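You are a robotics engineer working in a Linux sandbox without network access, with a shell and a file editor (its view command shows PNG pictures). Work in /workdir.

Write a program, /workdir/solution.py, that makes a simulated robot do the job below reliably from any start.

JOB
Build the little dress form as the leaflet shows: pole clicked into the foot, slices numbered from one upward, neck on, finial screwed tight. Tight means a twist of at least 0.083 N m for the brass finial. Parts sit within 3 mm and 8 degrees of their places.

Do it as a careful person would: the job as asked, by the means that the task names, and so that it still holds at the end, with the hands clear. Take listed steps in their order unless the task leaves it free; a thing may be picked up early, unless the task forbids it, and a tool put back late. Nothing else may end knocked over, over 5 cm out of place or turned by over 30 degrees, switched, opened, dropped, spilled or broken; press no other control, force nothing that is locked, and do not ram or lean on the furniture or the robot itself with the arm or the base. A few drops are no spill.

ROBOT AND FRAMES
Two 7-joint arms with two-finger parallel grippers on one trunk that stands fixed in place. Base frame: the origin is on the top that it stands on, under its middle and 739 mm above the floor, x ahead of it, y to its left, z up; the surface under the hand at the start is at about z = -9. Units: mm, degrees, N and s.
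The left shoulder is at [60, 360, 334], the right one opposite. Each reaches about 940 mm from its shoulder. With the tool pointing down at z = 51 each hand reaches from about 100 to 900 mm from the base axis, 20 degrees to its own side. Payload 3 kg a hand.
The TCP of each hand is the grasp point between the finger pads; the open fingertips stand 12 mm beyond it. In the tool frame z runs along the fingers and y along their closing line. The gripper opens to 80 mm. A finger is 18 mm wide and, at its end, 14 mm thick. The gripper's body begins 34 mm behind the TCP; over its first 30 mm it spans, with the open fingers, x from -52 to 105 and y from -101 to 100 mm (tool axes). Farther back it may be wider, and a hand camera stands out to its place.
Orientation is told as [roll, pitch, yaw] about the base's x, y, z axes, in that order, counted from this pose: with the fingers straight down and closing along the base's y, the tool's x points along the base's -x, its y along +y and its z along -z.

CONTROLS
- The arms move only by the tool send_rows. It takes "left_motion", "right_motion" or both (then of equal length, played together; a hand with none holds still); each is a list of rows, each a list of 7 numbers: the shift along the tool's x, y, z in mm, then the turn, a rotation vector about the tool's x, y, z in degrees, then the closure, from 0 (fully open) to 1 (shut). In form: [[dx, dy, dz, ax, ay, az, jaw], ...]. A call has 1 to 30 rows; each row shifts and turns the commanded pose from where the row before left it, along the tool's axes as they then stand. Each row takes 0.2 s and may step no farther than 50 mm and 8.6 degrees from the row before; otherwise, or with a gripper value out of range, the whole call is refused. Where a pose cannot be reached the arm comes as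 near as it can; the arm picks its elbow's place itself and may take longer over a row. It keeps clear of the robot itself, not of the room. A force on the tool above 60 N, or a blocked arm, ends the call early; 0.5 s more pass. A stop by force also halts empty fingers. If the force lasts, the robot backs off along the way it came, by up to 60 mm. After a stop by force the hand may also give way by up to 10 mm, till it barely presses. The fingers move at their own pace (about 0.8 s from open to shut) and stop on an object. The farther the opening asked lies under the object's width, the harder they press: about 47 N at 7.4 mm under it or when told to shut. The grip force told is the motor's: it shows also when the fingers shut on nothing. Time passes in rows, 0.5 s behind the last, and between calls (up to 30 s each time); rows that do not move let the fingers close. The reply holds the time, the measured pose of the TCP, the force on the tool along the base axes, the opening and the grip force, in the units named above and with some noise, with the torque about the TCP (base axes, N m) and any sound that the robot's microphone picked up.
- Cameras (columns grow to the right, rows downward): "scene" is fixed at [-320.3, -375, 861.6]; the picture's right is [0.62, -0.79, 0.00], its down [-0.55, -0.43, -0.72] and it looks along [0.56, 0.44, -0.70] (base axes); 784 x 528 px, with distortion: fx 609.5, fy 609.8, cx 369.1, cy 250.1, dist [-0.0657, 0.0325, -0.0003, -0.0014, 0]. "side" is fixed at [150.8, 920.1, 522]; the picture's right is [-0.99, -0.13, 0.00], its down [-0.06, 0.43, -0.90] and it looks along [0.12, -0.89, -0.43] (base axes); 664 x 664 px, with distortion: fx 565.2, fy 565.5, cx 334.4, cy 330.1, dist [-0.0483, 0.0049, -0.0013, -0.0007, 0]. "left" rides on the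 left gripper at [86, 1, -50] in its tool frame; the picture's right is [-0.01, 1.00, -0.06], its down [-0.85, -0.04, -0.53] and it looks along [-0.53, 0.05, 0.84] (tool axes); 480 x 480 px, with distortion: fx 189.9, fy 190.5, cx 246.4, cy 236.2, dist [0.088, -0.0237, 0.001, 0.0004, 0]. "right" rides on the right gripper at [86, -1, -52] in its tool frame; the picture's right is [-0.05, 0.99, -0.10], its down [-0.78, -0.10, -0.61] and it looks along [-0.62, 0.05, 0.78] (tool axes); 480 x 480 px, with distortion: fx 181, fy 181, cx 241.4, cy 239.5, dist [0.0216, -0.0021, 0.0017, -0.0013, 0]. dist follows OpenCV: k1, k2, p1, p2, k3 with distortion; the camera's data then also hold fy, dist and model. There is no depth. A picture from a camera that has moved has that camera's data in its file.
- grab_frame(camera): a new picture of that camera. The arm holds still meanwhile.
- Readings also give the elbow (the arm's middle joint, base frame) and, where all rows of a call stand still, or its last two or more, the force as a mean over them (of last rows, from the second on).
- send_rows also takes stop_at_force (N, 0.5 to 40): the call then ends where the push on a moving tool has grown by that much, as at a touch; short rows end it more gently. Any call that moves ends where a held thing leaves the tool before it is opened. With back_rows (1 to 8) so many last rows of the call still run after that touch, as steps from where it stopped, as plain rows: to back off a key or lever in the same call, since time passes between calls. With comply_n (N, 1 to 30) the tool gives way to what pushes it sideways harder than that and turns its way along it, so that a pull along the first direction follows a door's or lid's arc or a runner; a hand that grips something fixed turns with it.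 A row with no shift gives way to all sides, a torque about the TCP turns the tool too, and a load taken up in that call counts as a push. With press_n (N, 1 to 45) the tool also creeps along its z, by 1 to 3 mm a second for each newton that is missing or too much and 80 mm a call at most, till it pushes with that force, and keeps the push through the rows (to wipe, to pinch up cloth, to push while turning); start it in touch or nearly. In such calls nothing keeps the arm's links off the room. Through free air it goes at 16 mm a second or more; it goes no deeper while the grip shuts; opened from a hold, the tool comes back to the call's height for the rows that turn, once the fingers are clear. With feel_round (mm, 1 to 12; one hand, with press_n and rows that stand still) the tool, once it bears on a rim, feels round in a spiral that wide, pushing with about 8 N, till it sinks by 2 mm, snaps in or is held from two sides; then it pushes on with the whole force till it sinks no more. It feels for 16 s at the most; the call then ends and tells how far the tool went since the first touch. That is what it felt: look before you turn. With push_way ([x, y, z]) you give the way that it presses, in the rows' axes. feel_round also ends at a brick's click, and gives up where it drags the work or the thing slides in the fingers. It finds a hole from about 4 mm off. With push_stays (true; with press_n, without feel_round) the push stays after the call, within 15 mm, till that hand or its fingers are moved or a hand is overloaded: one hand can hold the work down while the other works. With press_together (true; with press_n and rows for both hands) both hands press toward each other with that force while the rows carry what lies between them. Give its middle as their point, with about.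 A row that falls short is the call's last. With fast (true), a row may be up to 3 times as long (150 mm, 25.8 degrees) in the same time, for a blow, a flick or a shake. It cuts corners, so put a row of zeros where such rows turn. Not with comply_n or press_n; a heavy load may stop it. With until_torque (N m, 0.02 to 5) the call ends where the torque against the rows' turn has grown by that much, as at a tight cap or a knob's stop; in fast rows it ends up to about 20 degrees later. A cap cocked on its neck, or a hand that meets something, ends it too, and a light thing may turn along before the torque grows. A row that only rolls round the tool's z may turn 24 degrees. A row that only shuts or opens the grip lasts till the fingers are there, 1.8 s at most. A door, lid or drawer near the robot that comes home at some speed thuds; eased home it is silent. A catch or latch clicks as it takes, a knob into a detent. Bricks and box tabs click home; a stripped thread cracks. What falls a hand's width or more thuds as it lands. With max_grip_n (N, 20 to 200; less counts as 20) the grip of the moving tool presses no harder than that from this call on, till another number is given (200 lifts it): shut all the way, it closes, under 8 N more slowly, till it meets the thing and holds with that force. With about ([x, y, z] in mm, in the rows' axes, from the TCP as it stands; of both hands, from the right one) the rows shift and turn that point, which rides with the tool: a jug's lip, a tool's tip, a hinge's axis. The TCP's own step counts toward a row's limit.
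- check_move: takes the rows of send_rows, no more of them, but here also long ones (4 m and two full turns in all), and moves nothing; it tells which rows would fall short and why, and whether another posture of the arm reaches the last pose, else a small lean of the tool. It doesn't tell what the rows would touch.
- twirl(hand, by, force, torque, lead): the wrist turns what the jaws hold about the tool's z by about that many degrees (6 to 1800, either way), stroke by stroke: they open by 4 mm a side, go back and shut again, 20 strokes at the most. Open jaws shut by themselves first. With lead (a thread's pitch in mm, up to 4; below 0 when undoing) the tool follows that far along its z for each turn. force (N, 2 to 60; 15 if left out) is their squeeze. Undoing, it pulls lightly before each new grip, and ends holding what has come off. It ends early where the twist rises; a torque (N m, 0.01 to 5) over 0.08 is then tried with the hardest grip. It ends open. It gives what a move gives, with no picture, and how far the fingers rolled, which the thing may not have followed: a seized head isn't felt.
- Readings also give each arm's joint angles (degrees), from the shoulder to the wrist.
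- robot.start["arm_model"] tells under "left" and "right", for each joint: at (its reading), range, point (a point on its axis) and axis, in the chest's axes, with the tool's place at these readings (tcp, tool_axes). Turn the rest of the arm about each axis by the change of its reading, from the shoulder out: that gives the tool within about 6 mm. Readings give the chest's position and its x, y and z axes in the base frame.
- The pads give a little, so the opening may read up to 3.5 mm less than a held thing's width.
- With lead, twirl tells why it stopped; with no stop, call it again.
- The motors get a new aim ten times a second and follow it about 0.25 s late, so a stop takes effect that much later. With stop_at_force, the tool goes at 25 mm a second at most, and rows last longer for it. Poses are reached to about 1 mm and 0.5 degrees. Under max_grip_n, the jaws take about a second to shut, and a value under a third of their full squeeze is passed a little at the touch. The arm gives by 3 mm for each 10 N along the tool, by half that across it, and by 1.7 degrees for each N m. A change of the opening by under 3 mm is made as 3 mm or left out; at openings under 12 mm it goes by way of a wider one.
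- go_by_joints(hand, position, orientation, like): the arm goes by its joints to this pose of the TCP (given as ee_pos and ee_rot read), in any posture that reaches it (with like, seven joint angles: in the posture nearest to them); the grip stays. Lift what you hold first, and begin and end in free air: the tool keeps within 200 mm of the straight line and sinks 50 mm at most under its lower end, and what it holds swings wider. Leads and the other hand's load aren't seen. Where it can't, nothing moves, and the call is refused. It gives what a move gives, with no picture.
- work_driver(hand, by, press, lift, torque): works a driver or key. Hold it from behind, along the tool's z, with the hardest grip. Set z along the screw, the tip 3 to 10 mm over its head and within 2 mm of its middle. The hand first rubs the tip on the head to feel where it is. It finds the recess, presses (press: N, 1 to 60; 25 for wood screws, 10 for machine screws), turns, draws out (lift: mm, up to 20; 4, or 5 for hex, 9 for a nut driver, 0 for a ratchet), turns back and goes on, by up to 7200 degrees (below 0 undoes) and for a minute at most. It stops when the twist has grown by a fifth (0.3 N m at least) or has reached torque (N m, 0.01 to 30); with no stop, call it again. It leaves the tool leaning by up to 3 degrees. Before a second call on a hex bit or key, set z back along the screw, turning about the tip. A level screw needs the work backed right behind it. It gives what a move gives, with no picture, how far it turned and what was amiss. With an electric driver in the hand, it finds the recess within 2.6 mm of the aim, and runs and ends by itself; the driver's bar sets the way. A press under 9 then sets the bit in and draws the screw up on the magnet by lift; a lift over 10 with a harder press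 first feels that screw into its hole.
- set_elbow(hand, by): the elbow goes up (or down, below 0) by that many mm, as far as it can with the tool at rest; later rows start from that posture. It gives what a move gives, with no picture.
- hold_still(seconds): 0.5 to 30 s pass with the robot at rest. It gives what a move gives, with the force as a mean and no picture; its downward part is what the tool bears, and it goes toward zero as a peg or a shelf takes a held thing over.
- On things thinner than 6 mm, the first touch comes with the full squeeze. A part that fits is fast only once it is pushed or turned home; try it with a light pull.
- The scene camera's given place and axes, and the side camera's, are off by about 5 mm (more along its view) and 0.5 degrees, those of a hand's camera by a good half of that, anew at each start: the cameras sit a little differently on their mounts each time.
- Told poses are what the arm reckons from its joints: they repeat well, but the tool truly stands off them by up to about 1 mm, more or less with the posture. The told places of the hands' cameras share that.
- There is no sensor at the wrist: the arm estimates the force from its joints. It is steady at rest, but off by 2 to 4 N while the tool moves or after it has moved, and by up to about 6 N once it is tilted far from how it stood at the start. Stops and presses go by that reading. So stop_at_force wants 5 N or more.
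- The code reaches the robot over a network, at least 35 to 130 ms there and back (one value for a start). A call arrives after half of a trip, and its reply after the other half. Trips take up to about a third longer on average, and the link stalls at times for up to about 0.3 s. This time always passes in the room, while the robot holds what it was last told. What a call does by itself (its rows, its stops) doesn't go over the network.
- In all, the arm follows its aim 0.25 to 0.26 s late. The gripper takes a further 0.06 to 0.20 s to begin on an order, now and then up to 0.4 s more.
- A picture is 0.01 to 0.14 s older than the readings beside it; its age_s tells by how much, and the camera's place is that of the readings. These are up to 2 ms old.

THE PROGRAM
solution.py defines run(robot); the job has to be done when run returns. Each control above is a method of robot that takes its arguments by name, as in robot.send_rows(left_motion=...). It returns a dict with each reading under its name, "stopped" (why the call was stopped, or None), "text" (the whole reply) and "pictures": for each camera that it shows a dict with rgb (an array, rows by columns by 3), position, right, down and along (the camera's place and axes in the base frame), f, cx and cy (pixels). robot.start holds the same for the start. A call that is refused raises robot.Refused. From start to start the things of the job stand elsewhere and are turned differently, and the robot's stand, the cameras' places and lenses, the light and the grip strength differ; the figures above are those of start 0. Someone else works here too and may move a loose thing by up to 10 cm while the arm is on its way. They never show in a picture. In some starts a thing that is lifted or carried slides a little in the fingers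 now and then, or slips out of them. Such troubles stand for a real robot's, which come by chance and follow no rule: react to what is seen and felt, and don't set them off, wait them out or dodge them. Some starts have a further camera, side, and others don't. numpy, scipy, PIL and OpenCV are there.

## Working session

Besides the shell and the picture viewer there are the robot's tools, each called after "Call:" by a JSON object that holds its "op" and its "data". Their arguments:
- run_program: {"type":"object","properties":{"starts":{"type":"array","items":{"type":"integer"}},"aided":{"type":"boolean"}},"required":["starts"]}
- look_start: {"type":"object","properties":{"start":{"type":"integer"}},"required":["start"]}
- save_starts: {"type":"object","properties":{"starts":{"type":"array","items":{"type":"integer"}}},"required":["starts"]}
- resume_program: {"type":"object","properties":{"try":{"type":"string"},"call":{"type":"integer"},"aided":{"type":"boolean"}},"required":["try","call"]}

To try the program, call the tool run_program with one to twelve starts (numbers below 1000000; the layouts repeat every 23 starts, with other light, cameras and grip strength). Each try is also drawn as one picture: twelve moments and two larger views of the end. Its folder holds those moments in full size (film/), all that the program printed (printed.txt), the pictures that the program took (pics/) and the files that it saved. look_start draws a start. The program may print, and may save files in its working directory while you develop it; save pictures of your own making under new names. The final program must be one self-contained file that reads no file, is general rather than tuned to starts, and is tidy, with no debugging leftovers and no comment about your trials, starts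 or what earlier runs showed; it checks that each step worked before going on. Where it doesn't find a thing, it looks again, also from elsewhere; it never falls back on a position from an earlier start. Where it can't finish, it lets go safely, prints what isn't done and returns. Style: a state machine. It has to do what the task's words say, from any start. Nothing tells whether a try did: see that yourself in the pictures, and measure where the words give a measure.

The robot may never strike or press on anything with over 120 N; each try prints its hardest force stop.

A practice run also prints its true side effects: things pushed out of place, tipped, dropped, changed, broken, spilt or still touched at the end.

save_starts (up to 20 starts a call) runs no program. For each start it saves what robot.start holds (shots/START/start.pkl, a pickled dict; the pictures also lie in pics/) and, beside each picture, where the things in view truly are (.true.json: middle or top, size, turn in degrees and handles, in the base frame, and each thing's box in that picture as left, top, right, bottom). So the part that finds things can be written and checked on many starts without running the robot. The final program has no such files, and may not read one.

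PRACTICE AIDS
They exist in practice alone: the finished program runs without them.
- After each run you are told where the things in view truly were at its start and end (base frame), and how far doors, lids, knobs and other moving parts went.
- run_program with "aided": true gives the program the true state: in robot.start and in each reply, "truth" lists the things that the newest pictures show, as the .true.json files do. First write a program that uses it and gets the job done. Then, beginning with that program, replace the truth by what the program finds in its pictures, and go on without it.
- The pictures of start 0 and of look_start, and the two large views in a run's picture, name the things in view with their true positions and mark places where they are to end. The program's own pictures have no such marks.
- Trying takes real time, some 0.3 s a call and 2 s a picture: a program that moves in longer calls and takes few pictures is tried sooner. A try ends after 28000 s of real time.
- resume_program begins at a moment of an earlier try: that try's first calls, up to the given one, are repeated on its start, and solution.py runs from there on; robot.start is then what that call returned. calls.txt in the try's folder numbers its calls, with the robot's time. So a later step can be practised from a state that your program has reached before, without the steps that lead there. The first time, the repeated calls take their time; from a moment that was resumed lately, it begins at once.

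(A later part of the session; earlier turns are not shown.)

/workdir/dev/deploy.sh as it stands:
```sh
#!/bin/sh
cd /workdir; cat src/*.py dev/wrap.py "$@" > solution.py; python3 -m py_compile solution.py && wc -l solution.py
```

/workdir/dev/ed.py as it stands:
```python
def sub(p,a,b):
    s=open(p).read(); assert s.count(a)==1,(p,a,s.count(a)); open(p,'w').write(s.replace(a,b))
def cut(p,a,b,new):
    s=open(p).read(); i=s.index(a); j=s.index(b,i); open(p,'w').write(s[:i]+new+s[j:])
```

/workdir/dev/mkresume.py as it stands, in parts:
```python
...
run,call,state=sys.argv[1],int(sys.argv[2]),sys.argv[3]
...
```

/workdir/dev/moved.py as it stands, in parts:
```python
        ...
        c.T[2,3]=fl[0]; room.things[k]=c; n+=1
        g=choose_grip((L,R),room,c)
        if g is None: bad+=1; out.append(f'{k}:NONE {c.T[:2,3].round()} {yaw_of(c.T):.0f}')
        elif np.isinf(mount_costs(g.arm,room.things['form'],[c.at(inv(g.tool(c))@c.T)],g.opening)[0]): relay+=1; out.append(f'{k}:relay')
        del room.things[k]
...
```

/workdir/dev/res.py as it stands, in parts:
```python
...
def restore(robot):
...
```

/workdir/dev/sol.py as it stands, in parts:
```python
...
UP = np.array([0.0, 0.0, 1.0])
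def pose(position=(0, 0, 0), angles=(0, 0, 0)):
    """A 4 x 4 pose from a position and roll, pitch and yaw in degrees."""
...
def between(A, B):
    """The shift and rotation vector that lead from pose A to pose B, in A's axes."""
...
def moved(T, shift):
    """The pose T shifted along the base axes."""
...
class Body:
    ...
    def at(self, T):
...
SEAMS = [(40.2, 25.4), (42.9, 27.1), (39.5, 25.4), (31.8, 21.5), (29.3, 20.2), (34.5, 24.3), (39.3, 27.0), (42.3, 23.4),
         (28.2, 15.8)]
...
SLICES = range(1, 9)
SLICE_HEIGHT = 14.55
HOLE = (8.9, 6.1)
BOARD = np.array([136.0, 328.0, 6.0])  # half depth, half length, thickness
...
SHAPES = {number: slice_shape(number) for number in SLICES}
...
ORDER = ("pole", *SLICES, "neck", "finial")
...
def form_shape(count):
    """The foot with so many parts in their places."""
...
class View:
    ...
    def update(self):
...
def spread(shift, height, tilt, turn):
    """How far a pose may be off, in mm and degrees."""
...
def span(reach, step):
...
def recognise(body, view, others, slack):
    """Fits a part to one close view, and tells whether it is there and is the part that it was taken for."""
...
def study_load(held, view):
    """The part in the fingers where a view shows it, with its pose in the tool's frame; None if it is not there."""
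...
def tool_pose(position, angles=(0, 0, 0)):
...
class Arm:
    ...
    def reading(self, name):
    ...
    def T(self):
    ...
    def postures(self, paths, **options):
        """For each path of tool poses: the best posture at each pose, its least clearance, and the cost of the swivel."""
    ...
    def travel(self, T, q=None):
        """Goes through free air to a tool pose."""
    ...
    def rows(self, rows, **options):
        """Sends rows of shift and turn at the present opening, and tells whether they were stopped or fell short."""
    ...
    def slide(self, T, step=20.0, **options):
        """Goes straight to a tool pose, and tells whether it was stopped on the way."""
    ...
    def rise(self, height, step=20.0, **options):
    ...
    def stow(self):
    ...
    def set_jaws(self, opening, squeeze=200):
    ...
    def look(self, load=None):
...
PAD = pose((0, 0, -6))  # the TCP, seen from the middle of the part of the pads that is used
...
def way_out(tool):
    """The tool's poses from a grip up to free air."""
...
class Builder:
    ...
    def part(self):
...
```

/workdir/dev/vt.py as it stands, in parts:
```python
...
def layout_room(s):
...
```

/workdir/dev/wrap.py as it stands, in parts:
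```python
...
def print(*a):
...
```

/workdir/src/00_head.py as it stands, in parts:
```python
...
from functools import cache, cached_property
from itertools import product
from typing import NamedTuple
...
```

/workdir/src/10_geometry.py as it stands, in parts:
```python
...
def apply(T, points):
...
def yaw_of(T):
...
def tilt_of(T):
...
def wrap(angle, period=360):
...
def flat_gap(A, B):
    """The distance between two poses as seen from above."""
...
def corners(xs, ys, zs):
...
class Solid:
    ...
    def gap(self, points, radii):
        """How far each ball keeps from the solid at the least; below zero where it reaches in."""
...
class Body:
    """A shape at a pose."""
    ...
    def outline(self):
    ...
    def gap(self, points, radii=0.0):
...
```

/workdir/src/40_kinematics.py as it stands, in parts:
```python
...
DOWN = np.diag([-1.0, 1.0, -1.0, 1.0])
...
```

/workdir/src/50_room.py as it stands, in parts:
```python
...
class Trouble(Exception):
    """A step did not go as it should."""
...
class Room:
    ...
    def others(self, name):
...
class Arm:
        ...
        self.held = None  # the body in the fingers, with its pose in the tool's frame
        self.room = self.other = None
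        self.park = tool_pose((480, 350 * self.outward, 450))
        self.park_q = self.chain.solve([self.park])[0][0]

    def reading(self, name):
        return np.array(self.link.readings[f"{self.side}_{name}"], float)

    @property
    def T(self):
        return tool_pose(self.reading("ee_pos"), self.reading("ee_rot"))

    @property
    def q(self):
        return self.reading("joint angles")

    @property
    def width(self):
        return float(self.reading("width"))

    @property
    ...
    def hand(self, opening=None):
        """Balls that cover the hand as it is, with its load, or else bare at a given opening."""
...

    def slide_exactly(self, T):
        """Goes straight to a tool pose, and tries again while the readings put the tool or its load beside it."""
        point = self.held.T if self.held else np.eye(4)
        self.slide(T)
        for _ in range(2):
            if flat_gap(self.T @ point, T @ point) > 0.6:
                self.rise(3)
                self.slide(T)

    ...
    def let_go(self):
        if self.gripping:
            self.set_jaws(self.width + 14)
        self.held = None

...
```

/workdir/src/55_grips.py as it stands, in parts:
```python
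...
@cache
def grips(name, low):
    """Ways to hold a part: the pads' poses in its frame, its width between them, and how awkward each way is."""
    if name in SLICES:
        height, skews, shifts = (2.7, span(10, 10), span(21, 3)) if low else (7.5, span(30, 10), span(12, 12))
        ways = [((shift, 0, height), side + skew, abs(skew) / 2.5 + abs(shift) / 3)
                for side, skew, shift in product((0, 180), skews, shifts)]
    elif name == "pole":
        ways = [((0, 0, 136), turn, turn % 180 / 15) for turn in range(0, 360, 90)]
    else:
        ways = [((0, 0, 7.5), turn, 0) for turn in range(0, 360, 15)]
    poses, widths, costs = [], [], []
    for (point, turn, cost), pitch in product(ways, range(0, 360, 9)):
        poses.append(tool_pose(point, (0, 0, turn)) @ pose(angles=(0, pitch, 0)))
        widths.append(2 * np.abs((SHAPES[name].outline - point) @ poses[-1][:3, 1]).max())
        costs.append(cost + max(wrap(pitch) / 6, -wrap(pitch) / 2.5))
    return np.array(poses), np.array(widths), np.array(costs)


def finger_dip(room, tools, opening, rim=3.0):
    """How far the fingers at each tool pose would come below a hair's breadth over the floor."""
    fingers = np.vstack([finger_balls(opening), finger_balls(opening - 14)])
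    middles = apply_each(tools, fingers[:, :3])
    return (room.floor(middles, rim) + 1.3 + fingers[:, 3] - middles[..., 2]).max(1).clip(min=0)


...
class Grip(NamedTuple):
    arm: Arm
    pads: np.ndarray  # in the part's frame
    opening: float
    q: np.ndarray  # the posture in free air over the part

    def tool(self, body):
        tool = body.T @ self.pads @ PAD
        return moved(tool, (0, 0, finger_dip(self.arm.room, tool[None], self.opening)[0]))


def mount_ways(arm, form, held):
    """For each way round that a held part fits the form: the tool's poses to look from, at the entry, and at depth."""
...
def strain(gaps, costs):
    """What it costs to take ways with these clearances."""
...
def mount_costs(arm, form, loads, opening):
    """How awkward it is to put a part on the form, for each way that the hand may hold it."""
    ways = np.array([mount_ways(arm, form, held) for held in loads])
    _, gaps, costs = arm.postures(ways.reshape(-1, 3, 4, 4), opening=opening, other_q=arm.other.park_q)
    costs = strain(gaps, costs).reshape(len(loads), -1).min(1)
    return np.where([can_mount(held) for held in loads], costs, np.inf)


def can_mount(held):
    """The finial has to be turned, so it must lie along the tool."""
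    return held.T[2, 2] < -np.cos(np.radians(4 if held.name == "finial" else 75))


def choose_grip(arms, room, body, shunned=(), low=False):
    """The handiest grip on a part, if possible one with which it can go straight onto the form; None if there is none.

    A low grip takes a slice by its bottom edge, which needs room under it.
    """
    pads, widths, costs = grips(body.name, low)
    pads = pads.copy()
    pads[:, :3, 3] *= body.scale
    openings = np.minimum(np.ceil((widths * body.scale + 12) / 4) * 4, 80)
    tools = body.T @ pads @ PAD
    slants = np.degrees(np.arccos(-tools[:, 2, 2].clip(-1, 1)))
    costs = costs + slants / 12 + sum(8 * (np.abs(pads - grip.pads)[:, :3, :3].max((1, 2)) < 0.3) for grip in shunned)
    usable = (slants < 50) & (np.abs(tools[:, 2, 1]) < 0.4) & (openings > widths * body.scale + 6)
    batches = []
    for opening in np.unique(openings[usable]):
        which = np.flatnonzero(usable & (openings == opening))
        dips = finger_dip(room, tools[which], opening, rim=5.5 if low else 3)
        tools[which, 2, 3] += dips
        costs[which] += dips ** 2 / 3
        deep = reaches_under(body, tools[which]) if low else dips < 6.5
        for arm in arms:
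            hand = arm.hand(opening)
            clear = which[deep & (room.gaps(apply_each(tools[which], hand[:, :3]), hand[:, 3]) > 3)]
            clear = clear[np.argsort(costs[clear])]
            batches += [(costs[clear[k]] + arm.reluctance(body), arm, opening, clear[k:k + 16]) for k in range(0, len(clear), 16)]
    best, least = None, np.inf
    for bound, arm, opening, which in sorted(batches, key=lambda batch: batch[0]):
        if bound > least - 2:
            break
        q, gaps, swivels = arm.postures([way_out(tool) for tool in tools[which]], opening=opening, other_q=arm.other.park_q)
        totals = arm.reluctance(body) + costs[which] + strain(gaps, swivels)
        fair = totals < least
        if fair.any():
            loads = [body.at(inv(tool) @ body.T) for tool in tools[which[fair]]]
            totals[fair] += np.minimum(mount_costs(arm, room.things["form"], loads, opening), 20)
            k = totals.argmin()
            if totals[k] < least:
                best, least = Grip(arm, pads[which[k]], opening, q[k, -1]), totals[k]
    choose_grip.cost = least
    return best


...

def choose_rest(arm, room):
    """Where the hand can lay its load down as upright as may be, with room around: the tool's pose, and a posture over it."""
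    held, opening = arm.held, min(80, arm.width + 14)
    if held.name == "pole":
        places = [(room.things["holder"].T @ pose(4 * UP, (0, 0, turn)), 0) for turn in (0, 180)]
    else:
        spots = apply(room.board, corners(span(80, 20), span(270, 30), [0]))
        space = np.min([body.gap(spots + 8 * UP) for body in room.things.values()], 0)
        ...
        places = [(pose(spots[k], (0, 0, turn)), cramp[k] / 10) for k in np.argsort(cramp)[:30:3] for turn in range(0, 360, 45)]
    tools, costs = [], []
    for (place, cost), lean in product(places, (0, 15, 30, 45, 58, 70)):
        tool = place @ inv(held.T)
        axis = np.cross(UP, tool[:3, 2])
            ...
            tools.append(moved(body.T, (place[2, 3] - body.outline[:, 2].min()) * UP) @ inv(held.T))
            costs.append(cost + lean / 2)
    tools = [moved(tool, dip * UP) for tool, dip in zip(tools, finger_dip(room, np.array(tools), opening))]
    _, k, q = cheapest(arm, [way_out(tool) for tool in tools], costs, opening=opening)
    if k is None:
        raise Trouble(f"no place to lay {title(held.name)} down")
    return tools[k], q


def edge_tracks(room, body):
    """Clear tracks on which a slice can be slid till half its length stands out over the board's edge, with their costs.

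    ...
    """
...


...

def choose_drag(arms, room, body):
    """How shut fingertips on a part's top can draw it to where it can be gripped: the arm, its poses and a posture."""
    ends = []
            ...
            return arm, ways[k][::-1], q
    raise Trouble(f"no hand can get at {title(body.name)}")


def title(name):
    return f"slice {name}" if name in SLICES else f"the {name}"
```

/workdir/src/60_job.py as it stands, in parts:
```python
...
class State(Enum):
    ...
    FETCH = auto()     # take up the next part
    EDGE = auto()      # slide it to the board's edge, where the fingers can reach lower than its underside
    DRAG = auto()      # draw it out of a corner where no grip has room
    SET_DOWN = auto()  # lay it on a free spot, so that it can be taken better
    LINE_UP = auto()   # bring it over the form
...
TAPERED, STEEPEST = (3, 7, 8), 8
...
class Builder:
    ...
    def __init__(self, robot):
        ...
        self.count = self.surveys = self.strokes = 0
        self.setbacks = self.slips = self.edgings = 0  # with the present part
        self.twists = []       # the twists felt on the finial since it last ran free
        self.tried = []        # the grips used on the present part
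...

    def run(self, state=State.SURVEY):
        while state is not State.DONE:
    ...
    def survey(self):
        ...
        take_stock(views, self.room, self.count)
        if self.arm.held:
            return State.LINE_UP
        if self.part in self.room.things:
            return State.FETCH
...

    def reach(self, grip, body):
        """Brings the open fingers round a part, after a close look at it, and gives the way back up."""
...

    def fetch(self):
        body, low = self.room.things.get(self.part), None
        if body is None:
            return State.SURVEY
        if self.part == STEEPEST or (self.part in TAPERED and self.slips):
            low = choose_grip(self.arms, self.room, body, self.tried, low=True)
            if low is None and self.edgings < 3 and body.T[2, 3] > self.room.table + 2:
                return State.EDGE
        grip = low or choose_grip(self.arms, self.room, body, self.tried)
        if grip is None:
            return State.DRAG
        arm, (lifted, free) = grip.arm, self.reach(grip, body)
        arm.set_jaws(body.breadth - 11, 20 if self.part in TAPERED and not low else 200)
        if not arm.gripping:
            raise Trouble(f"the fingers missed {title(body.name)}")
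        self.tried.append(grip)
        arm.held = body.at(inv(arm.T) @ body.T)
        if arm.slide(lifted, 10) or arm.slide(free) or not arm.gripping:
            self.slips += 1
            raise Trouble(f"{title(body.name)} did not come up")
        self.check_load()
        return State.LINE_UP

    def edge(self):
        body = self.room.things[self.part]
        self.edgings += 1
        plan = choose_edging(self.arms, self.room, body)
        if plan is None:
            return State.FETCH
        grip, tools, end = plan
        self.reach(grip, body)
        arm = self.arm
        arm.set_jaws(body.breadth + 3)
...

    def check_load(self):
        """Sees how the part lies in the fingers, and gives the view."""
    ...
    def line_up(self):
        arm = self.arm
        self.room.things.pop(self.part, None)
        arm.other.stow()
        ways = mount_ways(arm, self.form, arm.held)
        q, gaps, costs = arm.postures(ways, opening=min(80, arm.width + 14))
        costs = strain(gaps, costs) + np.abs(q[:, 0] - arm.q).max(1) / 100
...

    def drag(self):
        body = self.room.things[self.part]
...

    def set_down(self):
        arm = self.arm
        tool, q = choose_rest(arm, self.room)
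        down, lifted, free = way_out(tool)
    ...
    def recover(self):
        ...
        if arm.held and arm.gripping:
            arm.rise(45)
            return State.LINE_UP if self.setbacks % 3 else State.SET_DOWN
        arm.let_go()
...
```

```bash
cd /workdir && cat > dev/part.sh <<'E'
#!/bin/bash
# part.sh RUN PART [lines]
awk -v p="$2" '/^[a-z_]+ [a-z0-9]+ call/{on=($2==p)} on' runs/$1/log.txt | grep -v -E "reads|knob|hover off|eyes|err mean" | sed 's/; the c.*//; s/send_rows //' | cut -c1-150 | head -${3:-60}
E
chmod +x dev/part.sh; dev/part.sh 030_start4 8 44; echo =====; dev/part.sh 030_start5 8; echo ====;  dev/part.sh 030_start19 8; grep -B6 -A3 "stopped on its way" runs/030_start5/log.txt | cut -c1-200
```

```text
fetch 8 call 177 pic 42 t 269.2
   recognise 8 0.08
FETCH: slice 8 is not where it was
recover 8 call 180 pic 43 t 275.1
   recognise 8 0.23
survey 8 call 184 pic 44 t 279.5
fetch 8 call 207 pic 54 t 318.1
   recognise 8 0.76
   ! 215 ['stopped in row 3 (right hand): the held thing left the tool
   held right [ -0.74   0.25 -14.27] [0.  0.2 0.1] w 37.7 tool [ 378.8 -383.7   32.3] [-0.2 -0.4 40.5]
FETCH: slice 8 did not come up
recover 8 call 215 pic 55 t 342.4
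   recognise 8 0.79
fetch 8 call 219 pic 56 t 346.9
   recognise 8 0.84
   ! 226 ['stopped in row 4 (right hand): the held thing left the tool
   held right [  2.85   0.01 -15.64] [ -0.1 -17.9  -0.1] w 38.2 tool [ 380.7 -382.7   35. ] [ 0.  17.5 40.5]
FETCH: slice 8 did not come up
recover 8 call 226 pic 57 t 357.9
   recognise 8 0.79
fetch 8 call 230 pic 58 t 362.4
   recognise 8 0.87
   ! 237 ['stopped in row 4 (right hand): the held thing left the tool
   held right [  2.94  -0.27 -16.15] [  0.1  18.  179.7] w 35.5 tool [ 377.2 -386.    35.9] [   0.    18.  -139.5]
FETCH: slice 8 did not come up
recover 8 call 237 pic 59 t 376.4
   recognise 8 0.87
fetch 8 call 241 pic 60 t 380.8
   recognise 8 0.77
   ! 248 ['stopped in row 3 (right hand): the held thing left the tool
   held right [  0.02   0.3  -14.07] [  -0.1   -0.1 -180. ] w 35.5 tool [ 378.4 -385.2   31.8] [  -0.3   -0.5 -139.6]
FETCH: slice 8 did not come up
recover 8 call 248 pic 61 t 393.7
   recognise 8 0.77
fetch 8 call 252 pic 62 t 398.0
   recognise 8 0.81
   ! 259 ['stopped in row 3 (right hand): the held thing left the tool
   held right [ -0.14  -0.15 -14.39] [-0.1  0.1  0.1] w 35.3 tool [ 379.8 -383.5   32. ] [ 0.  -0.1 40.4]
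FETCH: slice 8 did not come up
recover 8 call 259 pic 63 t 412.1
   recognise 8 0.79
fetch 8 call 263 pic 64 t 416.6
   recognise 8 0.76
   ! 270 ['stopped in row 3 (right hand): the held thing left the tool
=====
fetch 8 call 231 pic 54 t 352.4
edge 8 call 231 pic 54 t 352.4
   recognise 8 0.75
   recognise 8 0.76
fetch 8 call 247 pic 56 t 374.9
   recognise 8 0.75
   load 1 0.85 [21.    0.41 -8.09]
   held left [21.    0.41 -8.09] [  0.3  -0.  179.7] w 43.0 tool [ 449.9 -245.7   68.9] [  0.3  -0.1 169.9]
line_up 8 call 257 pic 58 t 391.5
   load 1 0.81 [21.1   0.43 -8.07]
   form 0.65 tip 0.64 [-0.    0.01 -0.  ]
   held left [21.1   0.43 -8.07] [  0.1   0.1 179.8] w 43.0 tool [328.9  12.3 220.3] [  0.1   0.  176.4]
lower 8 call 261 pic 59 t 397.9
   lowered 33.6 [0. 0.] off [0.63 0.19]
inspect 8 call 263 pic 59 t 402.0
   mounted 8 0.71 [-0.11 -0.49  0.26]
====
fetch 8 call 210 pic 54 t 336.9
edge 8 call 210 pic 54 t 336.9
   recognise 8 0.75
   recognise 8 0.8
fetch 8 call 227 pic 56 t 362.7
   recognise 8 0.72
   load 1 0.82 [15.7   1.27 -4.98]
   held right [15.7   1.27 -4.98] [   1.7    9.  -169.7] w 48.2 tool [ 306.4 -503.5   73.3] [-0.5  8.8 85.5]
line_up 8 call 236 pic 58 t 375.6
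   load 1 0.8 [15.78  1.27 -5.01]
   form 0.68 tip 0.74 [0.03 0.07 0.1 ]
   held right [15.78  1.27 -5.01] [   1.7    9.  -169.7] w 48.2 tool [ 290.8 -153.1  234.4] [ 0.3  8.9 55.1]
lower 8 call 239 pic 59 t 381.4
   ! 243 ['stopped in row 7 (right hand): the force on the tool changed by as much as was asked; the ']
   lowered 10.9 [0. 0.] off [-0.44 -0.1 ]
   ! 246 ['stopped in row 3 (right hand): the force on the tool changed by as much as was asked; the ']
   lowered 10.0 [0. 0.] off [0.58 0.23]
   ! 249 ['stopped in row 3 (right hand): the force on the tool changed by as much as was asked; the ']
   lowered 10.5 [0.8 0. ] off [0.15 0.26]
   ! 256 ['stopped in row 3 (right hand): the force on the tool changed by as much as was asked; the ']
   lowered 9.9 [0.25 0.76] off [0.77 0.32]
   ! 263 ['stopped in row 3 (right hand): the force on the tool changed by as much as was asked; the ']
   lowered 10.6 [-0.65  0.47] off [-0.54  0.39]
   ! 268 ['stopped in row 3 (right hand): the force on the tool changed by as much as was asked; the ']
   lowered 11.3 [-0.65 -0.47] off [-0.54 -0.41]
   ! 271 ['stopped in row 3 (right hand): the force on the tool changed by as much as was asked; the ']
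   lowered 10.6 [ 0.25 -0.76] off [ 0.43 -0.21]
LOWER: slice 8 did not go onto the form
recover 8 call 272 pic 59 t 411.6
line_up 8 call 274 pic 59 t 414.4
   load 1 0.8 [17.61  1.   -5.34]
   form 0.77 tip 0.78 [-0.04  0.03  0.12]
   held right [17.61  1.   -5.34] [   2.1    8.7 -173.8] w 47.2 tool [ 290.3 -154.4  235. ] [ 1.2  8.6 59.4]
lower 8 call 277 pic 60 t 417.4
   lowered 28.4 [0. 0.] off [ 0.38 -0.23]
inspect 8 call 279 pic 60 t 421.2
   mounted 8 0.69 [-0.29 -0.53  0.67]
   load 1 0.78 [  0.21   0.07 -12.79]
   held left [  0.21   0.07 -12.79] [   0.2   -0.4 -170.3] w 43.2 tool [444.2  28.9  73.2] [   0.3    0.3 -108.3]
line_up 4 call 133 pic 28 t 197.3
   ! 134 go_by_joints ['stopped (left hand): the held thing left the tool; the commanded pose is now the measured ']
   held left [  0.21   0.07 -12.79] [   0.2   -0.4 -170.3] w 32.0 tool [442.   27.8  79.4] [   0.5    0.2 -111.1]
   hover off [ 134.81   14.07 -138.05] form [307.49  13.81  -1.58] -3.8 [[307.0, 14.0, 25.0], -3.0]
LINE_UP: the left arm was stopped on its way
recover 4 call 134 pic 28 t 198.8
survey 4 call 137 pic 28 t 203.2
   knob [447.5  310.     7.56] [0.36, 0.75]
```

```bash
cd /workdir && ./py 030_start4 207 FETCH < dev/mkresume.py && cat > dev/exp.py <<'E'
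def run(robot):
  try:
    b=restore(robot); spy=b.link.robot; room=b.room; body=room.things[8]
    arm=b.arm=b.arms[1]; arm.other.stow()
    def trial(pitch,d,squeeze,off=0,roll=14.5):
        n=8; w=35*body.scale; arm.set_jaws(w+6); t=np.tan(np.radians(pitch))
        def tool(end,side):
            return body.T@pose(angles=(0,0,end))@pose(np.array([25.85,0,10.2])*body.scale,(0,roll,0))@tool_pose((0,0,0),(0,0,side))@pose((off-d*(1/t-t)/2,0,d),(0,pitch,0))@pose((9*np.sign(pitch),0,-12))
        C=list(product((0,180),(90,-90)))
        q,gaps,c=arm.postures([way_out(tool(*s)) for s in C],opening=w+6,skip=[8]); k=(gaps.clip(max=5)-c/10).argmax()
        if gaps[k]<2: print('   no room',pitch,gaps); return
        arm.travel(way_out(tool(*C[k]))[-1],q[k,-1])
        v=arm.look(); r=recognise(body,v,[],spread(2,.1,.1,3))
        down,lifted,free=way_out(tool(*C[k])); arm.slide(lifted)
        s=arm.slide(down,4,stop_at_force=6)
        z=arm.T[2,3]; f=arm.reading('wrist_force')[2]; arm.set_jaws(w-10,squeeze)
        o=f"pitch {pitch} d {d} off {off} sq {squeeze} {C[k]} {r}: stop {s} ({f}) z-plan {z-down[2,3]:.1f} dz {arm.T[2,3]-z:.1f} Fz {arm.reading('wrist_force')[2]} w {arm.width} g {arm.reading('finger_force')}"
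        rest=arm.T; s=arm.slide(moved(rest,14*UP),3); b.link.call('hold_still',seconds=1); o+=f" -> {s} w {arm.width} g {arm.reading('finger_force')}"
        if arm.reading('finger_force')>3:
            s=arm.rows([[0,0,-30,0,0,0],[-20,0,0,0,0,0],[20,20,0,0,0,0],[0,-20,0,0,0,0],[0,0,30,0,0,0]]*2); b.link.call('hold_still',seconds=3)
            H=study_load(body.at(inv(rest)@body.T),arm.look())
            o+=f" -> shaken {s} w {arm.width} g {arm.reading('finger_force')} {H and between(inv(rest)@body.T,H.T)*[1,1,1,57,57,57]}"
            arm.slide(moved(rest,1*UP),4,stop_at_force=6)
        print('  ',o)
        arm.set_jaws(w+6); arm.rise(40)
    for a in ((35,4,20),(35,4,200),(35,5,200),(35,3,200),(35,3,20),(35,2,20),(25,4,200),(25,3,20),(18,3,20),(45,5,20),(-30,4,20),(35,4,20,2),(35,4,20,-2),(35,6,20)): trial(*a)
  except Exception: print(traceback.format_exc())
E
dev/deploy.sh dev/res.py dev/exp.py
```

```text
snapshot of fetch count 8 first call of it: 208
1961 solution.py
```

Call:
{"op": "resume_program", "data": {"try": "030_start4", "call": 207}}

```text
start 4: the program ran to its end; ended at 624 s after 180 calls; force stops 0; side effects: none; picture: runs/031_start4/film.png
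truly, at the start (base frame, mm): iron foot middle [334.0, 4.0, 29.0], turned -179.0 degrees; number one slice middle [432.0, -175.0, 9.0], turned -126.0 degrees; number two slice middle [226.0, 159.0, 8.0], turned -115.0 degrees; number three slice middle [453.0, -27.0, 9.0], turned 0.0 degrees; number four slice middle [370.0, 208.0, 9.0], turned -149.0 degrees; number five slice middle [472.0, 140.0, 9.0], turned 155.0 degrees; number six slice middle [244.0, -215.0, 9.0], turned 46.0 degrees; number seven slice middle [261.0, -89.0, 9.0], turned 80.0 degrees; number eight slice middle [415.0, -340.0, 9.0], turned 48.0 degrees; wooden neck middle [290.0, 296.0, 10.0], turned 41.0 degrees; flat pole middle [445.0, -113.0, 89.0], turned 85.0 degrees; brass finial middle [247.0, 325.0, 14.0], turned -128.0 degrees; leaflet middle [638.0, -47.0, 129.0], turned -94.0 degrees; blue work board middle [364.0, -4.0, 11.0], turned -95.0 degrees; orange t-shirt middle [374.0, 519.0, 27.0], its own corners (two of the hem, then the upper outer ends) [[384.0, 483.0, 3.0], [390.0, 510.0, -2.0], [463.0, 569.0, -3.0], [270.0, 499.0, -2.0]], the middle of its top edge [359.0, 563.0, -2.0], 21% lying open
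truly, at the end (base frame, mm): iron foot middle [334.0, 4.0, 29.0], turned -179.0 degrees; number one slice middle [334.0, 4.0, 63.0], turned -178.0 degrees; number two slice middle [334.0, 4.0, 78.0], turned -179.0 degrees; number three slice middle [334.0, 5.0, 93.0], turned 0.0 degrees; number four slice middle [334.0, 4.0, 108.0], turned -179.0 degrees; number five slice middle [334.0, 4.0, 123.0], turned -177.0 degrees; number six slice middle [334.0, 4.0, 138.0], turned 1.0 degrees; number seven slice middle [334.0, 4.0, 153.0], turned -3.0 degrees; number eight slice middle [404.0, -394.0, 4.0], turned 43.0 degrees; wooden neck middle [290.0, 296.0, 10.0], turned 41.0 degrees; flat pole middle [334.0, 4.0, 119.0], turned -180.0 degrees; brass finial middle [247.0, 325.0, 14.0], turned -128.0 degrees; blue work board middle [364.0, -4.0, 11.0], turned -95.0 degrees; leaflet middle [638.0, -47.0, 129.0], turned -94.0 degrees
```

```bash
cd /workdir && grep -v -E "reads|recognise|load |!" runs/031_start4/log.txt | cut -c1-300; grep -E "recognise|load " runs/031_start4/log.txt | cut -c1-18 | tr -d '\n'
```

```text
   pitch 35 d 4 off 0 sq 20 (0, -90) True: stop True (1.4) z-plan 1.8 dz -0.1 Fz 0.3 w 33.8 g 16.5 -> False w 33.8 g 16.1 -> shaken False w 33.8 g 16.2 [-0.59 -0.57  0.22 -1.08  0.99 -0.04]
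   pitch 35 d 4 off 0 sq 200 (180, 90) True: stop True (2.0) z-plan 1.8 dz 0.0 Fz 1.3 w 33.4 g 50.5 -> False w 33.4 g 50.7 -> shaken False w 33.4 g 51.2 [ 0.71 -0.32 -0.03 -0.69 -0.88  0.41]
   pitch 35 d 5 off 0 sq 200 (0, 90) True: stop True (1.2) z-plan 2.7 dz 0.0 Fz 0.4 w 33.4 g 54.4 -> False w 33.4 g 54.3 -> shaken False w 33.4 g 54.0 [-1.12  0.33 -0.62 -0.46  1.12  0.27]
   pitch 35 d 3 off 0 sq 200 (180, 90) True: stop True (1.0) z-plan 1.0 dz 0.0 Fz 0.1 w 33.4 g 49.0 -> False w 33.4 g 49.2 -> shaken False w 33.4 g 48.6 [ 0.78 -0.26  0.12 -0.71 -0.88  0.31]
   pitch 35 d 3 off 0 sq 20 (0, -90) True: stop True (2.7) z-plan 0.7 dz -0.1 Fz 2.3 w 33.8 g 17.1 -> False w 33.8 g 17.0 -> shaken False w 33.8 g 16.8 [-0.31 -0.16 -0.01 -1.01  0.97 -0.11]
   pitch 35 d 2 off 0 sq 20 (180, 90) True: stop False (1.5) z-plan -0.1 dz -0.1 Fz 1.5 w 33.8 g 15.9 -> False w 33.8 g 16.2 -> shaken False w 33.8 g 16.6 [ 0.65 -0.18  0.03 -0.83 -0.92  0.52]
   pitch 25 d 4 off 0 sq 200 (0, -90) True: stop True (1.4) z-plan 1.7 dz 0.0 Fz 0.6 w 33.2 g 49.3 -> False w 33.2 g 50.4 -> shaken False w 33.2 g 49.8 [-0.07 -0.34 -0.14 -1.23  0.67 -0.28]
   pitch 25 d 3 off 0 sq 20 (0, -90) True: stop True (3.4) z-plan 0.9 dz 0.0 Fz 2.7 w 33.7 g 16.4 -> False w 33.7 g 15.9 -> shaken False w 33.7 g 16.2 [-0.01 -0.42  0.03 -1.22  0.62  0.05]
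   pitch 18 d 3 off 0 sq 20 (180, 90) True: stop True (1.0) z-plan 0.8 dz 0.0 Fz 1.1 w 33.8 g 16.2 -> False w 33.8 g 15.8 -> shaken False w 33.8 g 16.1 [0.25 0.35 0.04 0.3  0.07 0.07]
   pitch 45 d 5 off 0 sq 20 (0, 90) True: stop True (3.9) z-plan 2.8 dz 0.0 Fz 1.4 w 33.8 g 16.3 -> False w 33.8 g 16.3 -> shaken False w 33.8 g 16.2 [-2.06  0.06 -0.73 -1.17  1.67 -0.45]
   pitch -30 d 4 off 0 sq 20 (180, -90) True: stop True (2.7) z-plan 1.9 dz -0.1 Fz 1.4 w 33.8 g 16.7 -> False w 33.8 g 16.2 -> shaken False w 33.8 g 15.8 [ 0.33 -0.11 -0.02  0.22  0.41  1.53]
   pitch 35 d 4 off 2 sq 20 (180, 90) True: stop True (2.3) z-plan 2.0 dz 0.0 Fz 1.8 w 33.8 g 16.7 -> False w 33.8 g 16.1 -> shaken True w 25.1 g 0.1 [ 0.26 -2.95 -8.1   7.15  6.05  3.66]
   pitch 35 d 4 off -2 sq 20 (0, -90) False: stop True (0.9) z-plan 1.9 dz -0.1 Fz 0.0 w 26.2 g 0.0 -> False w 26.2 g 0.0
   no room 35 [1.11 1.11 1.09 1.09]
   recognise 8 0.9   load 1 0.93 [ 1   recognise 8 0.9   load 1 0.83 [ 1   recognise 8 0.7   load 1 0.74 [ 1   load 2 0.74 [ 1   recognise 8 0.9   load 1 0.83 [ 1   recognise 8 0.9   load 1 0.92 [ 1   recognise 8 0.9   load 1 0.83 [ 1   recognise 8 0.9   load 1 0.9 [ 12   recognise 8 0.9   load 1 0.87 [ 1   recognise 8 0.8   load 1 0.83 [     recognise 8 0.7   load 1 0.66 [ 2   load 2 0.67 [ 2   load 3 0.66 [ 2   load 4 0.05 [     load 5 0.08 [ 1   load 6 0.07 [     load 7 0.05 [ 1   load 8 0.02 [     load 9 0.14 [     load 10 0.06 [    load 11 0.04 [    load 12 0.11 [    load 13 0.07 [    recognise 8 0.8   load 1 0.58 [-1   load 2 0.58 [-1   load 3 0.58 [-1   load 4 0.16 [-3   load 5 0.16 [-2   load 6 0.19 [-2   load 7 0.12 [-1   load 8 0.09 [-1   load 9 0.09 [-2   load 10 0.13 [-   load 11 0.09 [-   load 12 0.08 [    load 13 0.11 [    recognise 8 0.9   load 1 0.18 [ 1   load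 2 0.41 [ 2   load 3 0.31 [ 2   load 4 0.16 [     load 5 0.14 [ 1   load 6 0.13 [     load 7 0.2 [ 37   load 8 0.11 [ -   load 9 0.18 [     load 10 0.12 [    load 11 0.14 [    load 12 0.13 [    load 13 0.11 [    recognise 8 0.1
```

```bash
cd /workdir && mkdir -p dev/keep && cp -r src dev/keep/src_edge && python3 - <<'E'
exec(open('dev/ed.py').read())
G='src/10_geometry.py'; R='src/50_room.py'; P='src/55_grips.py'; J='src/60_job.py'; K='src/40_kinematics.py'
cut(P,'def edge_tracks(','def choose_drag(','')
cut(P,'@cache\ndef grips(','def finger_dip(','''class Hold(Enum):
    SIDES = auto()  # across the part
    LOW = auto()    # across a slice's bottom edge, which needs room under it
    WALL = auto()   # with one fingertip's corner in a slice's hole and the other on its end


def cross_grips(name, low):
    if name in SLICES:
        height, skews, shifts = (2.7, span(10, 10), span(21, 3)) if low else (7.5, span(30, 10), span(12, 12))
        ways = [((shift, 0, height), side + skew, abs(skew) / 2 + abs(shift) / 3)
                for side, skew, shift in product((0, 180), skews, shifts)]
    elif name == "pole":
        ways = [((0, 0, 136), turn, turn % 180 / 15) for turn in range(0, 360, 90)]
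    else:
        ways = [((0, 0, 7.5), turn, 0) for turn in range(0, 360, 15)]
    for (point, turn, cost), pitch in product(ways, span(180, 9)[1:]):
        pads = tool_pose(point, (0, 0, turn)) @ pose(angles=(0, pitch, 0))
        yield pads, 2 * np.abs((SHAPES[name].outline - point) @ pads[:3, 1]).max(), cost + max(pitch / 6, -pitch / 2.5)


def wall_grips(name):
    roll = 14.5 if SEAMS[name][0] < SEAMS[name - 1][0] else 7
    width = (SHAPES[name].outline[:, 0].max() - HOLE[0]) / np.cos(np.radians(roll))
    for end, side, pitch in product((0, 180), (90, -90), (18, 27, 36, 45, -18, -27, -36, -45)):
        rim = pose(angles=(0, 0, end)) @ pose((HOLE[0], 0, SLICE_HEIGHT), (0, roll, 0))
        corner = tool_pose((width / 2, 0, -3), (0, 0, side)) @ pose((-2.5 / np.tan(np.radians(2 * pitch)), 0, 0), (0, pitch, 0))
        yield rim @ corner @ pose((9 * np.sign(pitch), 0, -6)), width, abs(pitch - 27) / 9


@cache
def grips(name, hold):
    """Ways to hold a part: the pads' poses in its frame, its widths between them, and how awkward each way is."""
    ways = wall_grips(name) if hold is Hold.WALL else cross_grips(name, hold is Hold.LOW)
    return [np.array(column) for column in zip(*ways)]


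''')
sub(P,'''    arm: Arm
    pads: np.ndarray  # in the part's frame''','''    arm: Arm
    hold: Hold
    pads: np.ndarray  # in the part's frame''')
cut(P,'def can_mount(','    pads = pads.copy()','''def by_wall(held):
    return held.name in SLICES and abs(held.T[1, 0]) > 0.85


def can_mount(held):
    """A slice's hole must be free, and the finial has to be turned, so it must lie along the tool."""
    return not by_wall(held) and held.T[2, 2] < -np.cos(np.radians(4 if held.name == "finial" else 75))


def choose_grip(arms, room, body, hold, shunned=()):
    """The handiest grip on a part, if possible one with which it can go straight onto the form; None if there is none."""
    pads, widths, costs = grips(body.name, hold)
    skip = [body.name] if hold is Hold.WALL else []
''')
sub(P,'''    openings = np.minimum(np.ceil((widths * body.scale + 12) / 4) * 4, 80)''','''    widths = widths * body.scale
    openings = widths.round(1) + 5 if hold is Hold.WALL else np.minimum(np.ceil(widths / 4 + 3) * 4, 80)''')
sub(P,'(openings > widths * body.scale + 6)','(widths < 74)')
sub(P,'rim=5.5 if low else 3','rim=5.5 if hold is Hold.LOW else 3')
sub(P,'tools[which]) if low else dips < 6.5','tools[which]) if hold is Hold.LOW else dips < (1 if skip else 6.5)')
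sub(P,'hand[:, :3]), hand[:, 3]) > 3)]','hand[:, :3]), hand[:, 3], skip) > 3)]')
sub(P,'''tools[which]], opening=opening, other_q=arm.other.park_q)
        totals''','''tools[which]], opening=opening, skip=skip,
                                        other_q=arm.other.park_q)
        totals''')
sub(P,'Grip(arm, pads[which[k]]','Grip(arm, hold, pads[which[k]]')
sub(P,'''    ways = np.array([mount_ways(arm, form, held) for held in loads])
''','''    fitting = [can_mount(held) for held in loads]
    if not any(fitting):
        return np.inf
    ways = np.array([mount_ways(arm, form, held) for held in loads])
''')
sub(P,'''    costs = strain(gaps, costs).reshape(len(loads), -1).min(1)
    return np.where([can_mount(held) for held in loads], costs, np.inf)''','''    return np.where(fitting, strain(gaps, costs).reshape(len(loads), -1).min(1), np.inf)''')
cut(P,'def choose_rest(','    tools, costs = [], []','''def resting_places(arm, room, ledge):
    """Poses with room around them for the hand's load, each with a cost. On a ledge, half of a slice overhangs the board."""
    if arm.held.name == "pole":
        return [(room.things["holder"].T @ pose(4 * UP, (0, 0, turn)), 0) for turn in (0, 180)]
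    if ledge:
        depth, length = BOARD[:2] * room.scale - 5
        places = [pose(spot) for spot in corners([depth, -depth], span(length - 30, 30), [0])]
        places += [pose(spot, (0, 0, 90)) for spot in corners(span(depth - 25, 20), [length, -length], [0])]
    else:
        places = [pose(spot) for spot in corners(span(80, 40), span(270, 45), [0])]
    places = room.board @ places
    spots = places[:, :3, 3]
    space = np.min([body.gap(spots + 8 * UP) for body in room.things.values()], 0)
    cramp = np.maximum(130 - room.gaps(spots[:, None] + 140 * UP, np.zeros(1)), 0)
    cramp += 3 * np.maximum(75 - space, 0) + norm(spots - arm.T[:3, 3], axis=1) / 5 + 1000 * (space < 48)
    handy = (k for k in np.argsort(cramp)
             if choose_grip((arm, arm.other), room, arm.held.at(places[k]), Hold.LOW if ledge else Hold.SIDES))
    return [(places[k] @ pose(angles=(0, 0, turn)), cramp[k] / 10)
            for k in islice(handy, 8) for turn in range(0, 360, 180 if ledge else 45)]


def choose_rest(arm, room, ledge):
    """Where the hand can lay its load down as upright as may be: the tool's pose, and a posture over it."""
    held, opening = arm.held, min(80, arm.width + 14)
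''')
sub(P,'product(places, (0, 15, 30, 45, 58, 70))','product(resting_places(arm, room, ledge), (0, 15, 30, 45, 58, 70))')
sub(P,'costs.append(cost + lean / 2)','costs.append(cost + lean / 2 + np.degrees(norm(between(arm.T, tool)[3:])) / 60)')
sub(P,'''    if k is None:
        raise Trouble(f"no place''','''    if k is None and ledge:
        return choose_rest(arm, room, False)
    if k is None:
        raise Trouble(f"no place''')
sub('src/00_head.py','from itertools import product','from itertools import islice, product')
sub(J,'''    EDGE = auto()      # slide it to the board's edge, where the fingers can reach lower than its underside
''','')
sub(J,'self.setbacks = self.slips = self.edgings = 0  #','self.setbacks = self.slips = 0  #')
sub(J,'self.setbacks = self.slips = self.edgings = 0\n','self.setbacks = self.slips = 0\n')
sub(J,'''    def run(self, state=''','''    @property
    def slippery(self):
        return self.part == STEEPEST or (self.part in TAPERED and self.slips > 0)

    def run(self, state=''')
cut(J,'    def reach(','    def check_load(','''    def fetch(self):
        body = self.room.things.get(self.part)
        if body is None:
            return State.SURVEY
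        holds = [Hold.LOW, Hold.WALL, Hold.SIDES] if self.slippery else [Hold.SIDES] + [Hold.WALL] * (body.name in SLICES)
        grip = next(filter(None, (choose_grip(self.arms, self.room, body, hold, self.tried) for hold in holds)), None)
        if grip is None:
            return State.DRAG
        self.arm = arm = grip.arm
        arm.other.stow()
        arm.set_jaws(grip.opening)
        arm.travel(way_out(grip.tool(body))[-1], grip.q)
        if not recognise(body, arm.look(), self.room.others(body.name), spread(2, 0.3, 0.5, 3)):
            raise Trouble(f"{title(body.name)} is not where it was")
        down, lifted, free = way_out(grip.tool(body))
        arm.slide(lifted)
        if arm.slide(down, 5, stop_at_force=7) and arm.T[2, 3] > down[2, 3] + 2.5:
            self.tried.append(grip)
            raise Trouble(f"the fingers met something on the way to {title(body.name)}")
        arm.set_jaws(min(body.breadth, grip.opening - 4) - 11, 20 if self.part in TAPERED and grip.hold is Hold.SIDES else 200)
        if not arm.gripping:
            raise Trouble(f"the fingers missed {title(body.name)}")
        self.tried.append(grip)
        arm.held = body.at(inv(arm.T) @ body.T)
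        if arm.slide(lifted, 10) or arm.slide(free) or not arm.gripping:
            self.slips += 1
            raise Trouble(f"{title(body.name)} did not come up")
        del self.room.things[body.name]
        self.check_load()
        return State.LINE_UP

''')
sub(J,'''        self.room.things.pop(self.part, None)
        arm.other.stow()
        ways''','''        arm.other.stow()
        ways''')
sub(J,'''        if self.arm.held:
            return State.LINE_UP''','''        if self.arm.held:
            self.room.things.pop(self.part, None)
            return State.LINE_UP''')
sub(J,'''            arm.rise(45)
''','''            self.room.things.pop(self.part, None)
            arm.rise(45)
''')
sub(J,'choose_rest(arm, self.room)','choose_rest(arm, self.room, self.slippery)')
sub(R,'self.set_jaws(self.width + 14)','self.set_jaws(self.width + (7 if self.held and by_wall(self.held) else 14))')
E
cat > dev/edges.py <<'E'
for s in map(int,sys.argv[1:]):
    link,room,L,R,T=layout_room(s); f=room.things.pop('foot'); t=time.time()
    for k in ORDER[:8]: room.things.pop(k,None)
    room.things['form']=Body('form',form_shape(8),f.T,f.scale); b=room.things[8]
    g=choose_grip((L,R),room,b,Hold.WALL)
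    if g is None: print(s,'NONE'); continue
    o=f"{s} wall {g.arm.side[0]} c {choose_grip.cost-20:.0f} tilt {tilt_of(g.pads):.0f}"
    a=g.arm; tool=g.tool(b); a.held=room.things.pop(8).at(inv(tool)@b.T); F=way_out(tool)[-1]
    link.readings.update({a.side+'_joint angles':g.q,a.side+'_width':34,a.side+'_ee_pos':F[:3,3],a.side+'_ee_rot':Rotation.from_matrix((F@DOWN)[:3,:3]).as_euler('xyz',degrees=True)})
    tl,q=choose_rest(a,room,True); P=tl@a.held.T
    print(o,'to',apply(inv(room.board),P[:3,3]).round(1),'tilt %.0f d %.0f turn %.0f'%(tilt_of(P),flat_gap(P,b.T),wrap(yaw_of(P)-yaw_of(b.T))),'%.0fs'%(time.time()-t))
E
./py $(seq 0 22) < dev/edges.py
sed -i 's/g=choose_grip((L,R),room,c)/g=choose_grip((L,R),room,c,Hold.SIDES) or (choose_grip((L,R),room,c,Hold.WALL) if k in SLICES else None)/; s/g.opening)\[0\])/g.opening)).all()/' dev/moved.py
(./py 1 $(seq 0 11) < dev/moved.py > /tmp/m1.txt &  sleep 3; ./py 2 $(seq 12 22) < dev/moved.py > /tmp/m2.txt; wait); cat /tmp/m1.txt /tmp/m2.txt
```

```text
0 NONE
1 wall r c 6 tilt 30 to [ -40.  -342.5    0. ] tilt 0 d 172 turn 0 5s
2 wall r c 5 tilt 30 to [   0.  -320.5    0. ] tilt 0 d 36 turn 14 6s
3 wall r c 4 tilt 30 to [ 100.  -344.5   -0. ] tilt 0 d 70 turn -73 5s
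4 wall r c 4 tilt 30 to [  20.  -321.5   -0. ] tilt 0 d 61 turn 37 5s
5 wall r c 4 tilt 30 to [  40. -324.    0.] tilt 0 d 96 turn -35 5s
6 wall r c 4 tilt 30 to [  60.  -323.5    2.4] tilt 0 d 93 turn 74 4s
7 wall r c 4 tilt 30 to [  60.  -344.5    1.4] tilt 0 d 102 turn 93 5s
8 wall r c 4 tilt 30 to [  40.  -319.5    0. ] tilt 0 d 111 turn -88 5s
9 wall r c 4 tilt 30 to [  80.  -324.5    0. ] tilt 0 d 80 turn -103 5s
10 NONE
11 wall r c 6 tilt 30 to [ -60. -344.   -0.] tilt 0 d 104 turn -129 5s
12 wall r c 4 tilt 30 to [  80. -334.   -0.] tilt 0 d 48 turn -49 5s
13 wall r c 4 tilt 30 to [ 100.  -344.5    0. ] tilt 0 d 43 turn 8 5s
14 wall r c 4 tilt 30 to [  40. -331.    2.] tilt 0 d 120 turn 106 5s
15 wall r c 4 tilt 30 to [  60. -334.    0.] tilt 0 d 62 turn -5 6s
16 wall r c 4 tilt 30 to [  60. -321.    0.] tilt 0 d 43 turn 34 6s
17 NONE
18 wall r c 6 tilt 30 to [  60.  -340.5    0. ] tilt 0 d 106 turn -49 5s
19 wall r c 6 tilt 30 to [  -0. -340.    0.] tilt 0 d 34 turn -91 5s
20 NONE
21 wall r c 4 tilt 30 to [ 100.  -342.2    0. ] tilt 0 d 48 turn -96 6s
22 wall r c 5 tilt 30 to [ 134.5 -300.     0. ] tilt 0 d 42 turn -32 5s
8 ['1:relay', '2:NONE [ 247. -125.] -137']
120 1 1
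13 ['3:NONE [64. -8.] 163']
14 ['finial:relay']
15 ['6:relay']
17 ['finial:relay']
19 ['8:relay']
20 ['3:NONE [52. -1.] 93']
21 ['1:relay']
110 2 5
```

```bash
cd /workdir && ./py <<'E'
for s in (17,20):
    link,room,L,R,T=layout_room(s); f=room.things.pop('foot'); t=time.time()
    for k in ORDER[:8]: room.things.pop(k,None)
    room.things['form']=Body('form',form_shape(8),f.T,f.scale); b=room.things.pop(8)
    pads,w,c=grips(8,Hold.WALL); tools=b.T@pads@PAD
    print(finger_dip(room,tools,40).round(1)[:16])
    for arm in (L,R):
        q,g,_=arm.postures([way_out(t) for t in tools],opening=40,other_q=arm.other.park_q)
        print(s,arm.side,g.round().astype(int))
        for k in np.argsort(-g)[:2]: print('    ',k,why(arm,q[k],40))
E
```

```text
[1.6 1.4 1.3 1.3 1.6 1.4 1.3 1.3 1.6 1.4 1.3 1.3 1.6 1.4 1.3 1.3]
17 left [  3   3   3   3   1 -15 -19 -21   3   3   3  -2   3   3  -5 -21   3  -1 -10 -17 -99 -99 -99 -99 -99 -99 -99 -99   3  -1 -10 -21]
     10 [(3, 'board', 6, [348.0, -229.0, -0.0]), (9, 'table', 6, [348.0, -229.0, -0.0])]
     2 [(3, 'board', 6, [348.0, -230.0, -0.0]), (9, 'table', 6, [348.0, -230.0, -0.0])]
17 right [-99 -99   3   3   1 -15 -19 -21   3   3   3  -2 -99 -99  -4 -20   3  -1 -10 -17   3   3   0 -15   3   3   3   3   3  -1 -10 -20]
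     3 [(3, 'board', 6, [348.0, -230.0, -0.0]), (9, 'table', 6, [348.0, -230.0, -0.0])]
     27 [(3, 'board', 6, [454.0, -270.0, -0.0]), (9, 'table', 6, [454.0, -270.0, -0.0])]
[1.6 1.4 1.3 1.3 1.6 1.4 1.3 1.3 1.6 1.4 1.3 1.3 1.6 1.4 1.3 1.3]
20 left [-39 -33 -56 -64   3   3  -5 -22   3   3   3  -2 -39 -33 -56 -64   3   3   3   3   3   3   1 -99   3   3   3 -99   3   3  -8 -25]
     19 [(3, 'board', 6, [288.0, -225.0, 3.0]), (9, 'table', 6, [288.0, -225.0, 3.0])]
     18 [(3, 'board', 6, [288.0, -225.0, 3.0]), (9, 'table', 6, [288.0, -225.0, 3.0])]
20 right [-99 -99 -99 -99 -99 -99  -4 -22 -99 -99   3   3 -99 -99 -99 -99   3   3   3   3 -99 -99 -99 -99 -99 -99 -99 -99 -99 -99  -3 -20]
     11 [(3, 'board', 6, [174.0, -215.0, 3.0]), (9, 'table', 6, [174.0, -215.0, 3.0])]
     19 [(3, 'board', 6, [288.0, -225.0, 3.0]), (9, 'table', 6, [288.0, -225.0, 3.0])]
```

```bash
cd /workdir && python3 - <<'E'
exec(open('dev/ed.py').read())
G='src/10_geometry.py'; R='src/50_room.py'; P='src/55_grips.py'; J='src/60_job.py'; K='src/40_kinematics.py'
sub(P,'roll = 14.5 if','roll = 12 if')
sub(P,'(width / 2, 0, -3)','(width / 2, 0, -2.5)')
sub(P,'(-2.5 / np.tan','(-3.2 / np.tan')
sub(P,'held, opening = arm.held, min(80, arm.width + 14)','held, opening = arm.held, arm.release')
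sub(J,'opening=min(80, arm.width + 14))','opening=arm.release)')
sub(R,'self.set_jaws(self.width + (7 if self.held and by_wall(self.held) else 14))','self.set_jaws(self.release)')
sub(R,'''    @property
    def stowed(''','''    @property
    def release(self):
        """The opening at which the fingers are clear of what they grip."""
        return min(80, self.width + (6 if self.held and by_wall(self.held) else 14))

    @property
    def stowed(''')
sub(J,'''        if arm.slide(down, 5, stop_at_force=7) and arm.T''','''        touch = 1.5 * (grip.hold is Hold.WALL)
        if arm.slide(moved(down, -touch * UP), 5, stop_at_force=7) and arm.T''')
E
./py 0 6 10 17 20 < dev/edges.py
(./py 3 $(seq 0 22) < dev/moved.py > /tmp/m1.txt &  sleep 3; ./py 4 $(seq 0 22) < dev/moved.py > /tmp/m2.txt; wait); cat /tmp/m1.txt /tmp/m2.txt
```

```text
0 wall l c 6 tilt 29 to [  60. -323.   -0.] tilt 0 d 173 turn 2 5s
6 wall r c 4 tilt 29 to [  60.  -323.5    0. ] tilt 0 d 93 turn 74 5s
10 wall l c 6 tilt 29 to [  80.  -326.5    0. ] tilt 0 d 211 turn 142 4s
17 wall r c 5 tilt 29 to [  20. -326.    0.] tilt 0 d 103 turn -67 5s
20 wall r c 5 tilt 29 to [  20. -326.    0.] tilt 0 d 120 turn -93 5s
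1 ['finial:relay']
4 ['finial:relay']
6 ['finial:NONE [179. 344.] 87']
12 ['7:relay']
16 ['7:relay']
17 ['3:relay', '4:relay']
18 ['5:relay']
20 ['3:NONE [48.  3.] 60']
22 ['7:relay']
230 2 8
0 ['3:NONE [33. 30.] 96']
1 ['2:relay']
10 ['2:relay']
13 ['5:relay']
14 ['finial:relay']
17 ['5:relay']
18 ['3:NONE [78.  3.] -145']
22 ['4:relay']
230 2 6
```

```bash
cd /workdir && python3 - <<'E'
exec(open('dev/ed.py').read())
G='src/10_geometry.py'; R='src/50_room.py'; P='src/55_grips.py'; J='src/60_job.py'; K='src/40_kinematics.py'
cut(P,'def choose_drag(','def title(','')
cut(J,'    def drag(self):','    def set_down(','')
sub(J,'''    DRAG = auto()      # draw it out of a corner where no grip has room
''','')
sub(J,'            return State.DRAG\n','            raise Trouble(f"no hand can get at {title(body.name)}")\n')
sub(J,'            arm.rise(45)\n','            arm.withdraw(45)\n')
sub(J,'''        arm.rise(40)
        arm.set_jaws(70)''','''        arm.withdraw(40)
        arm.set_jaws(70)''')
sub(R,'''    def slide_exactly(''','''    def withdraw(self, height):
        """Goes up, unless the hand is over everything already."""
        if self.aim[2, 3] < 260:
            self.rise(height)

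    def slide_exactly(''')
E
dev/deploy.sh
```

```text
1854 solution.py
```

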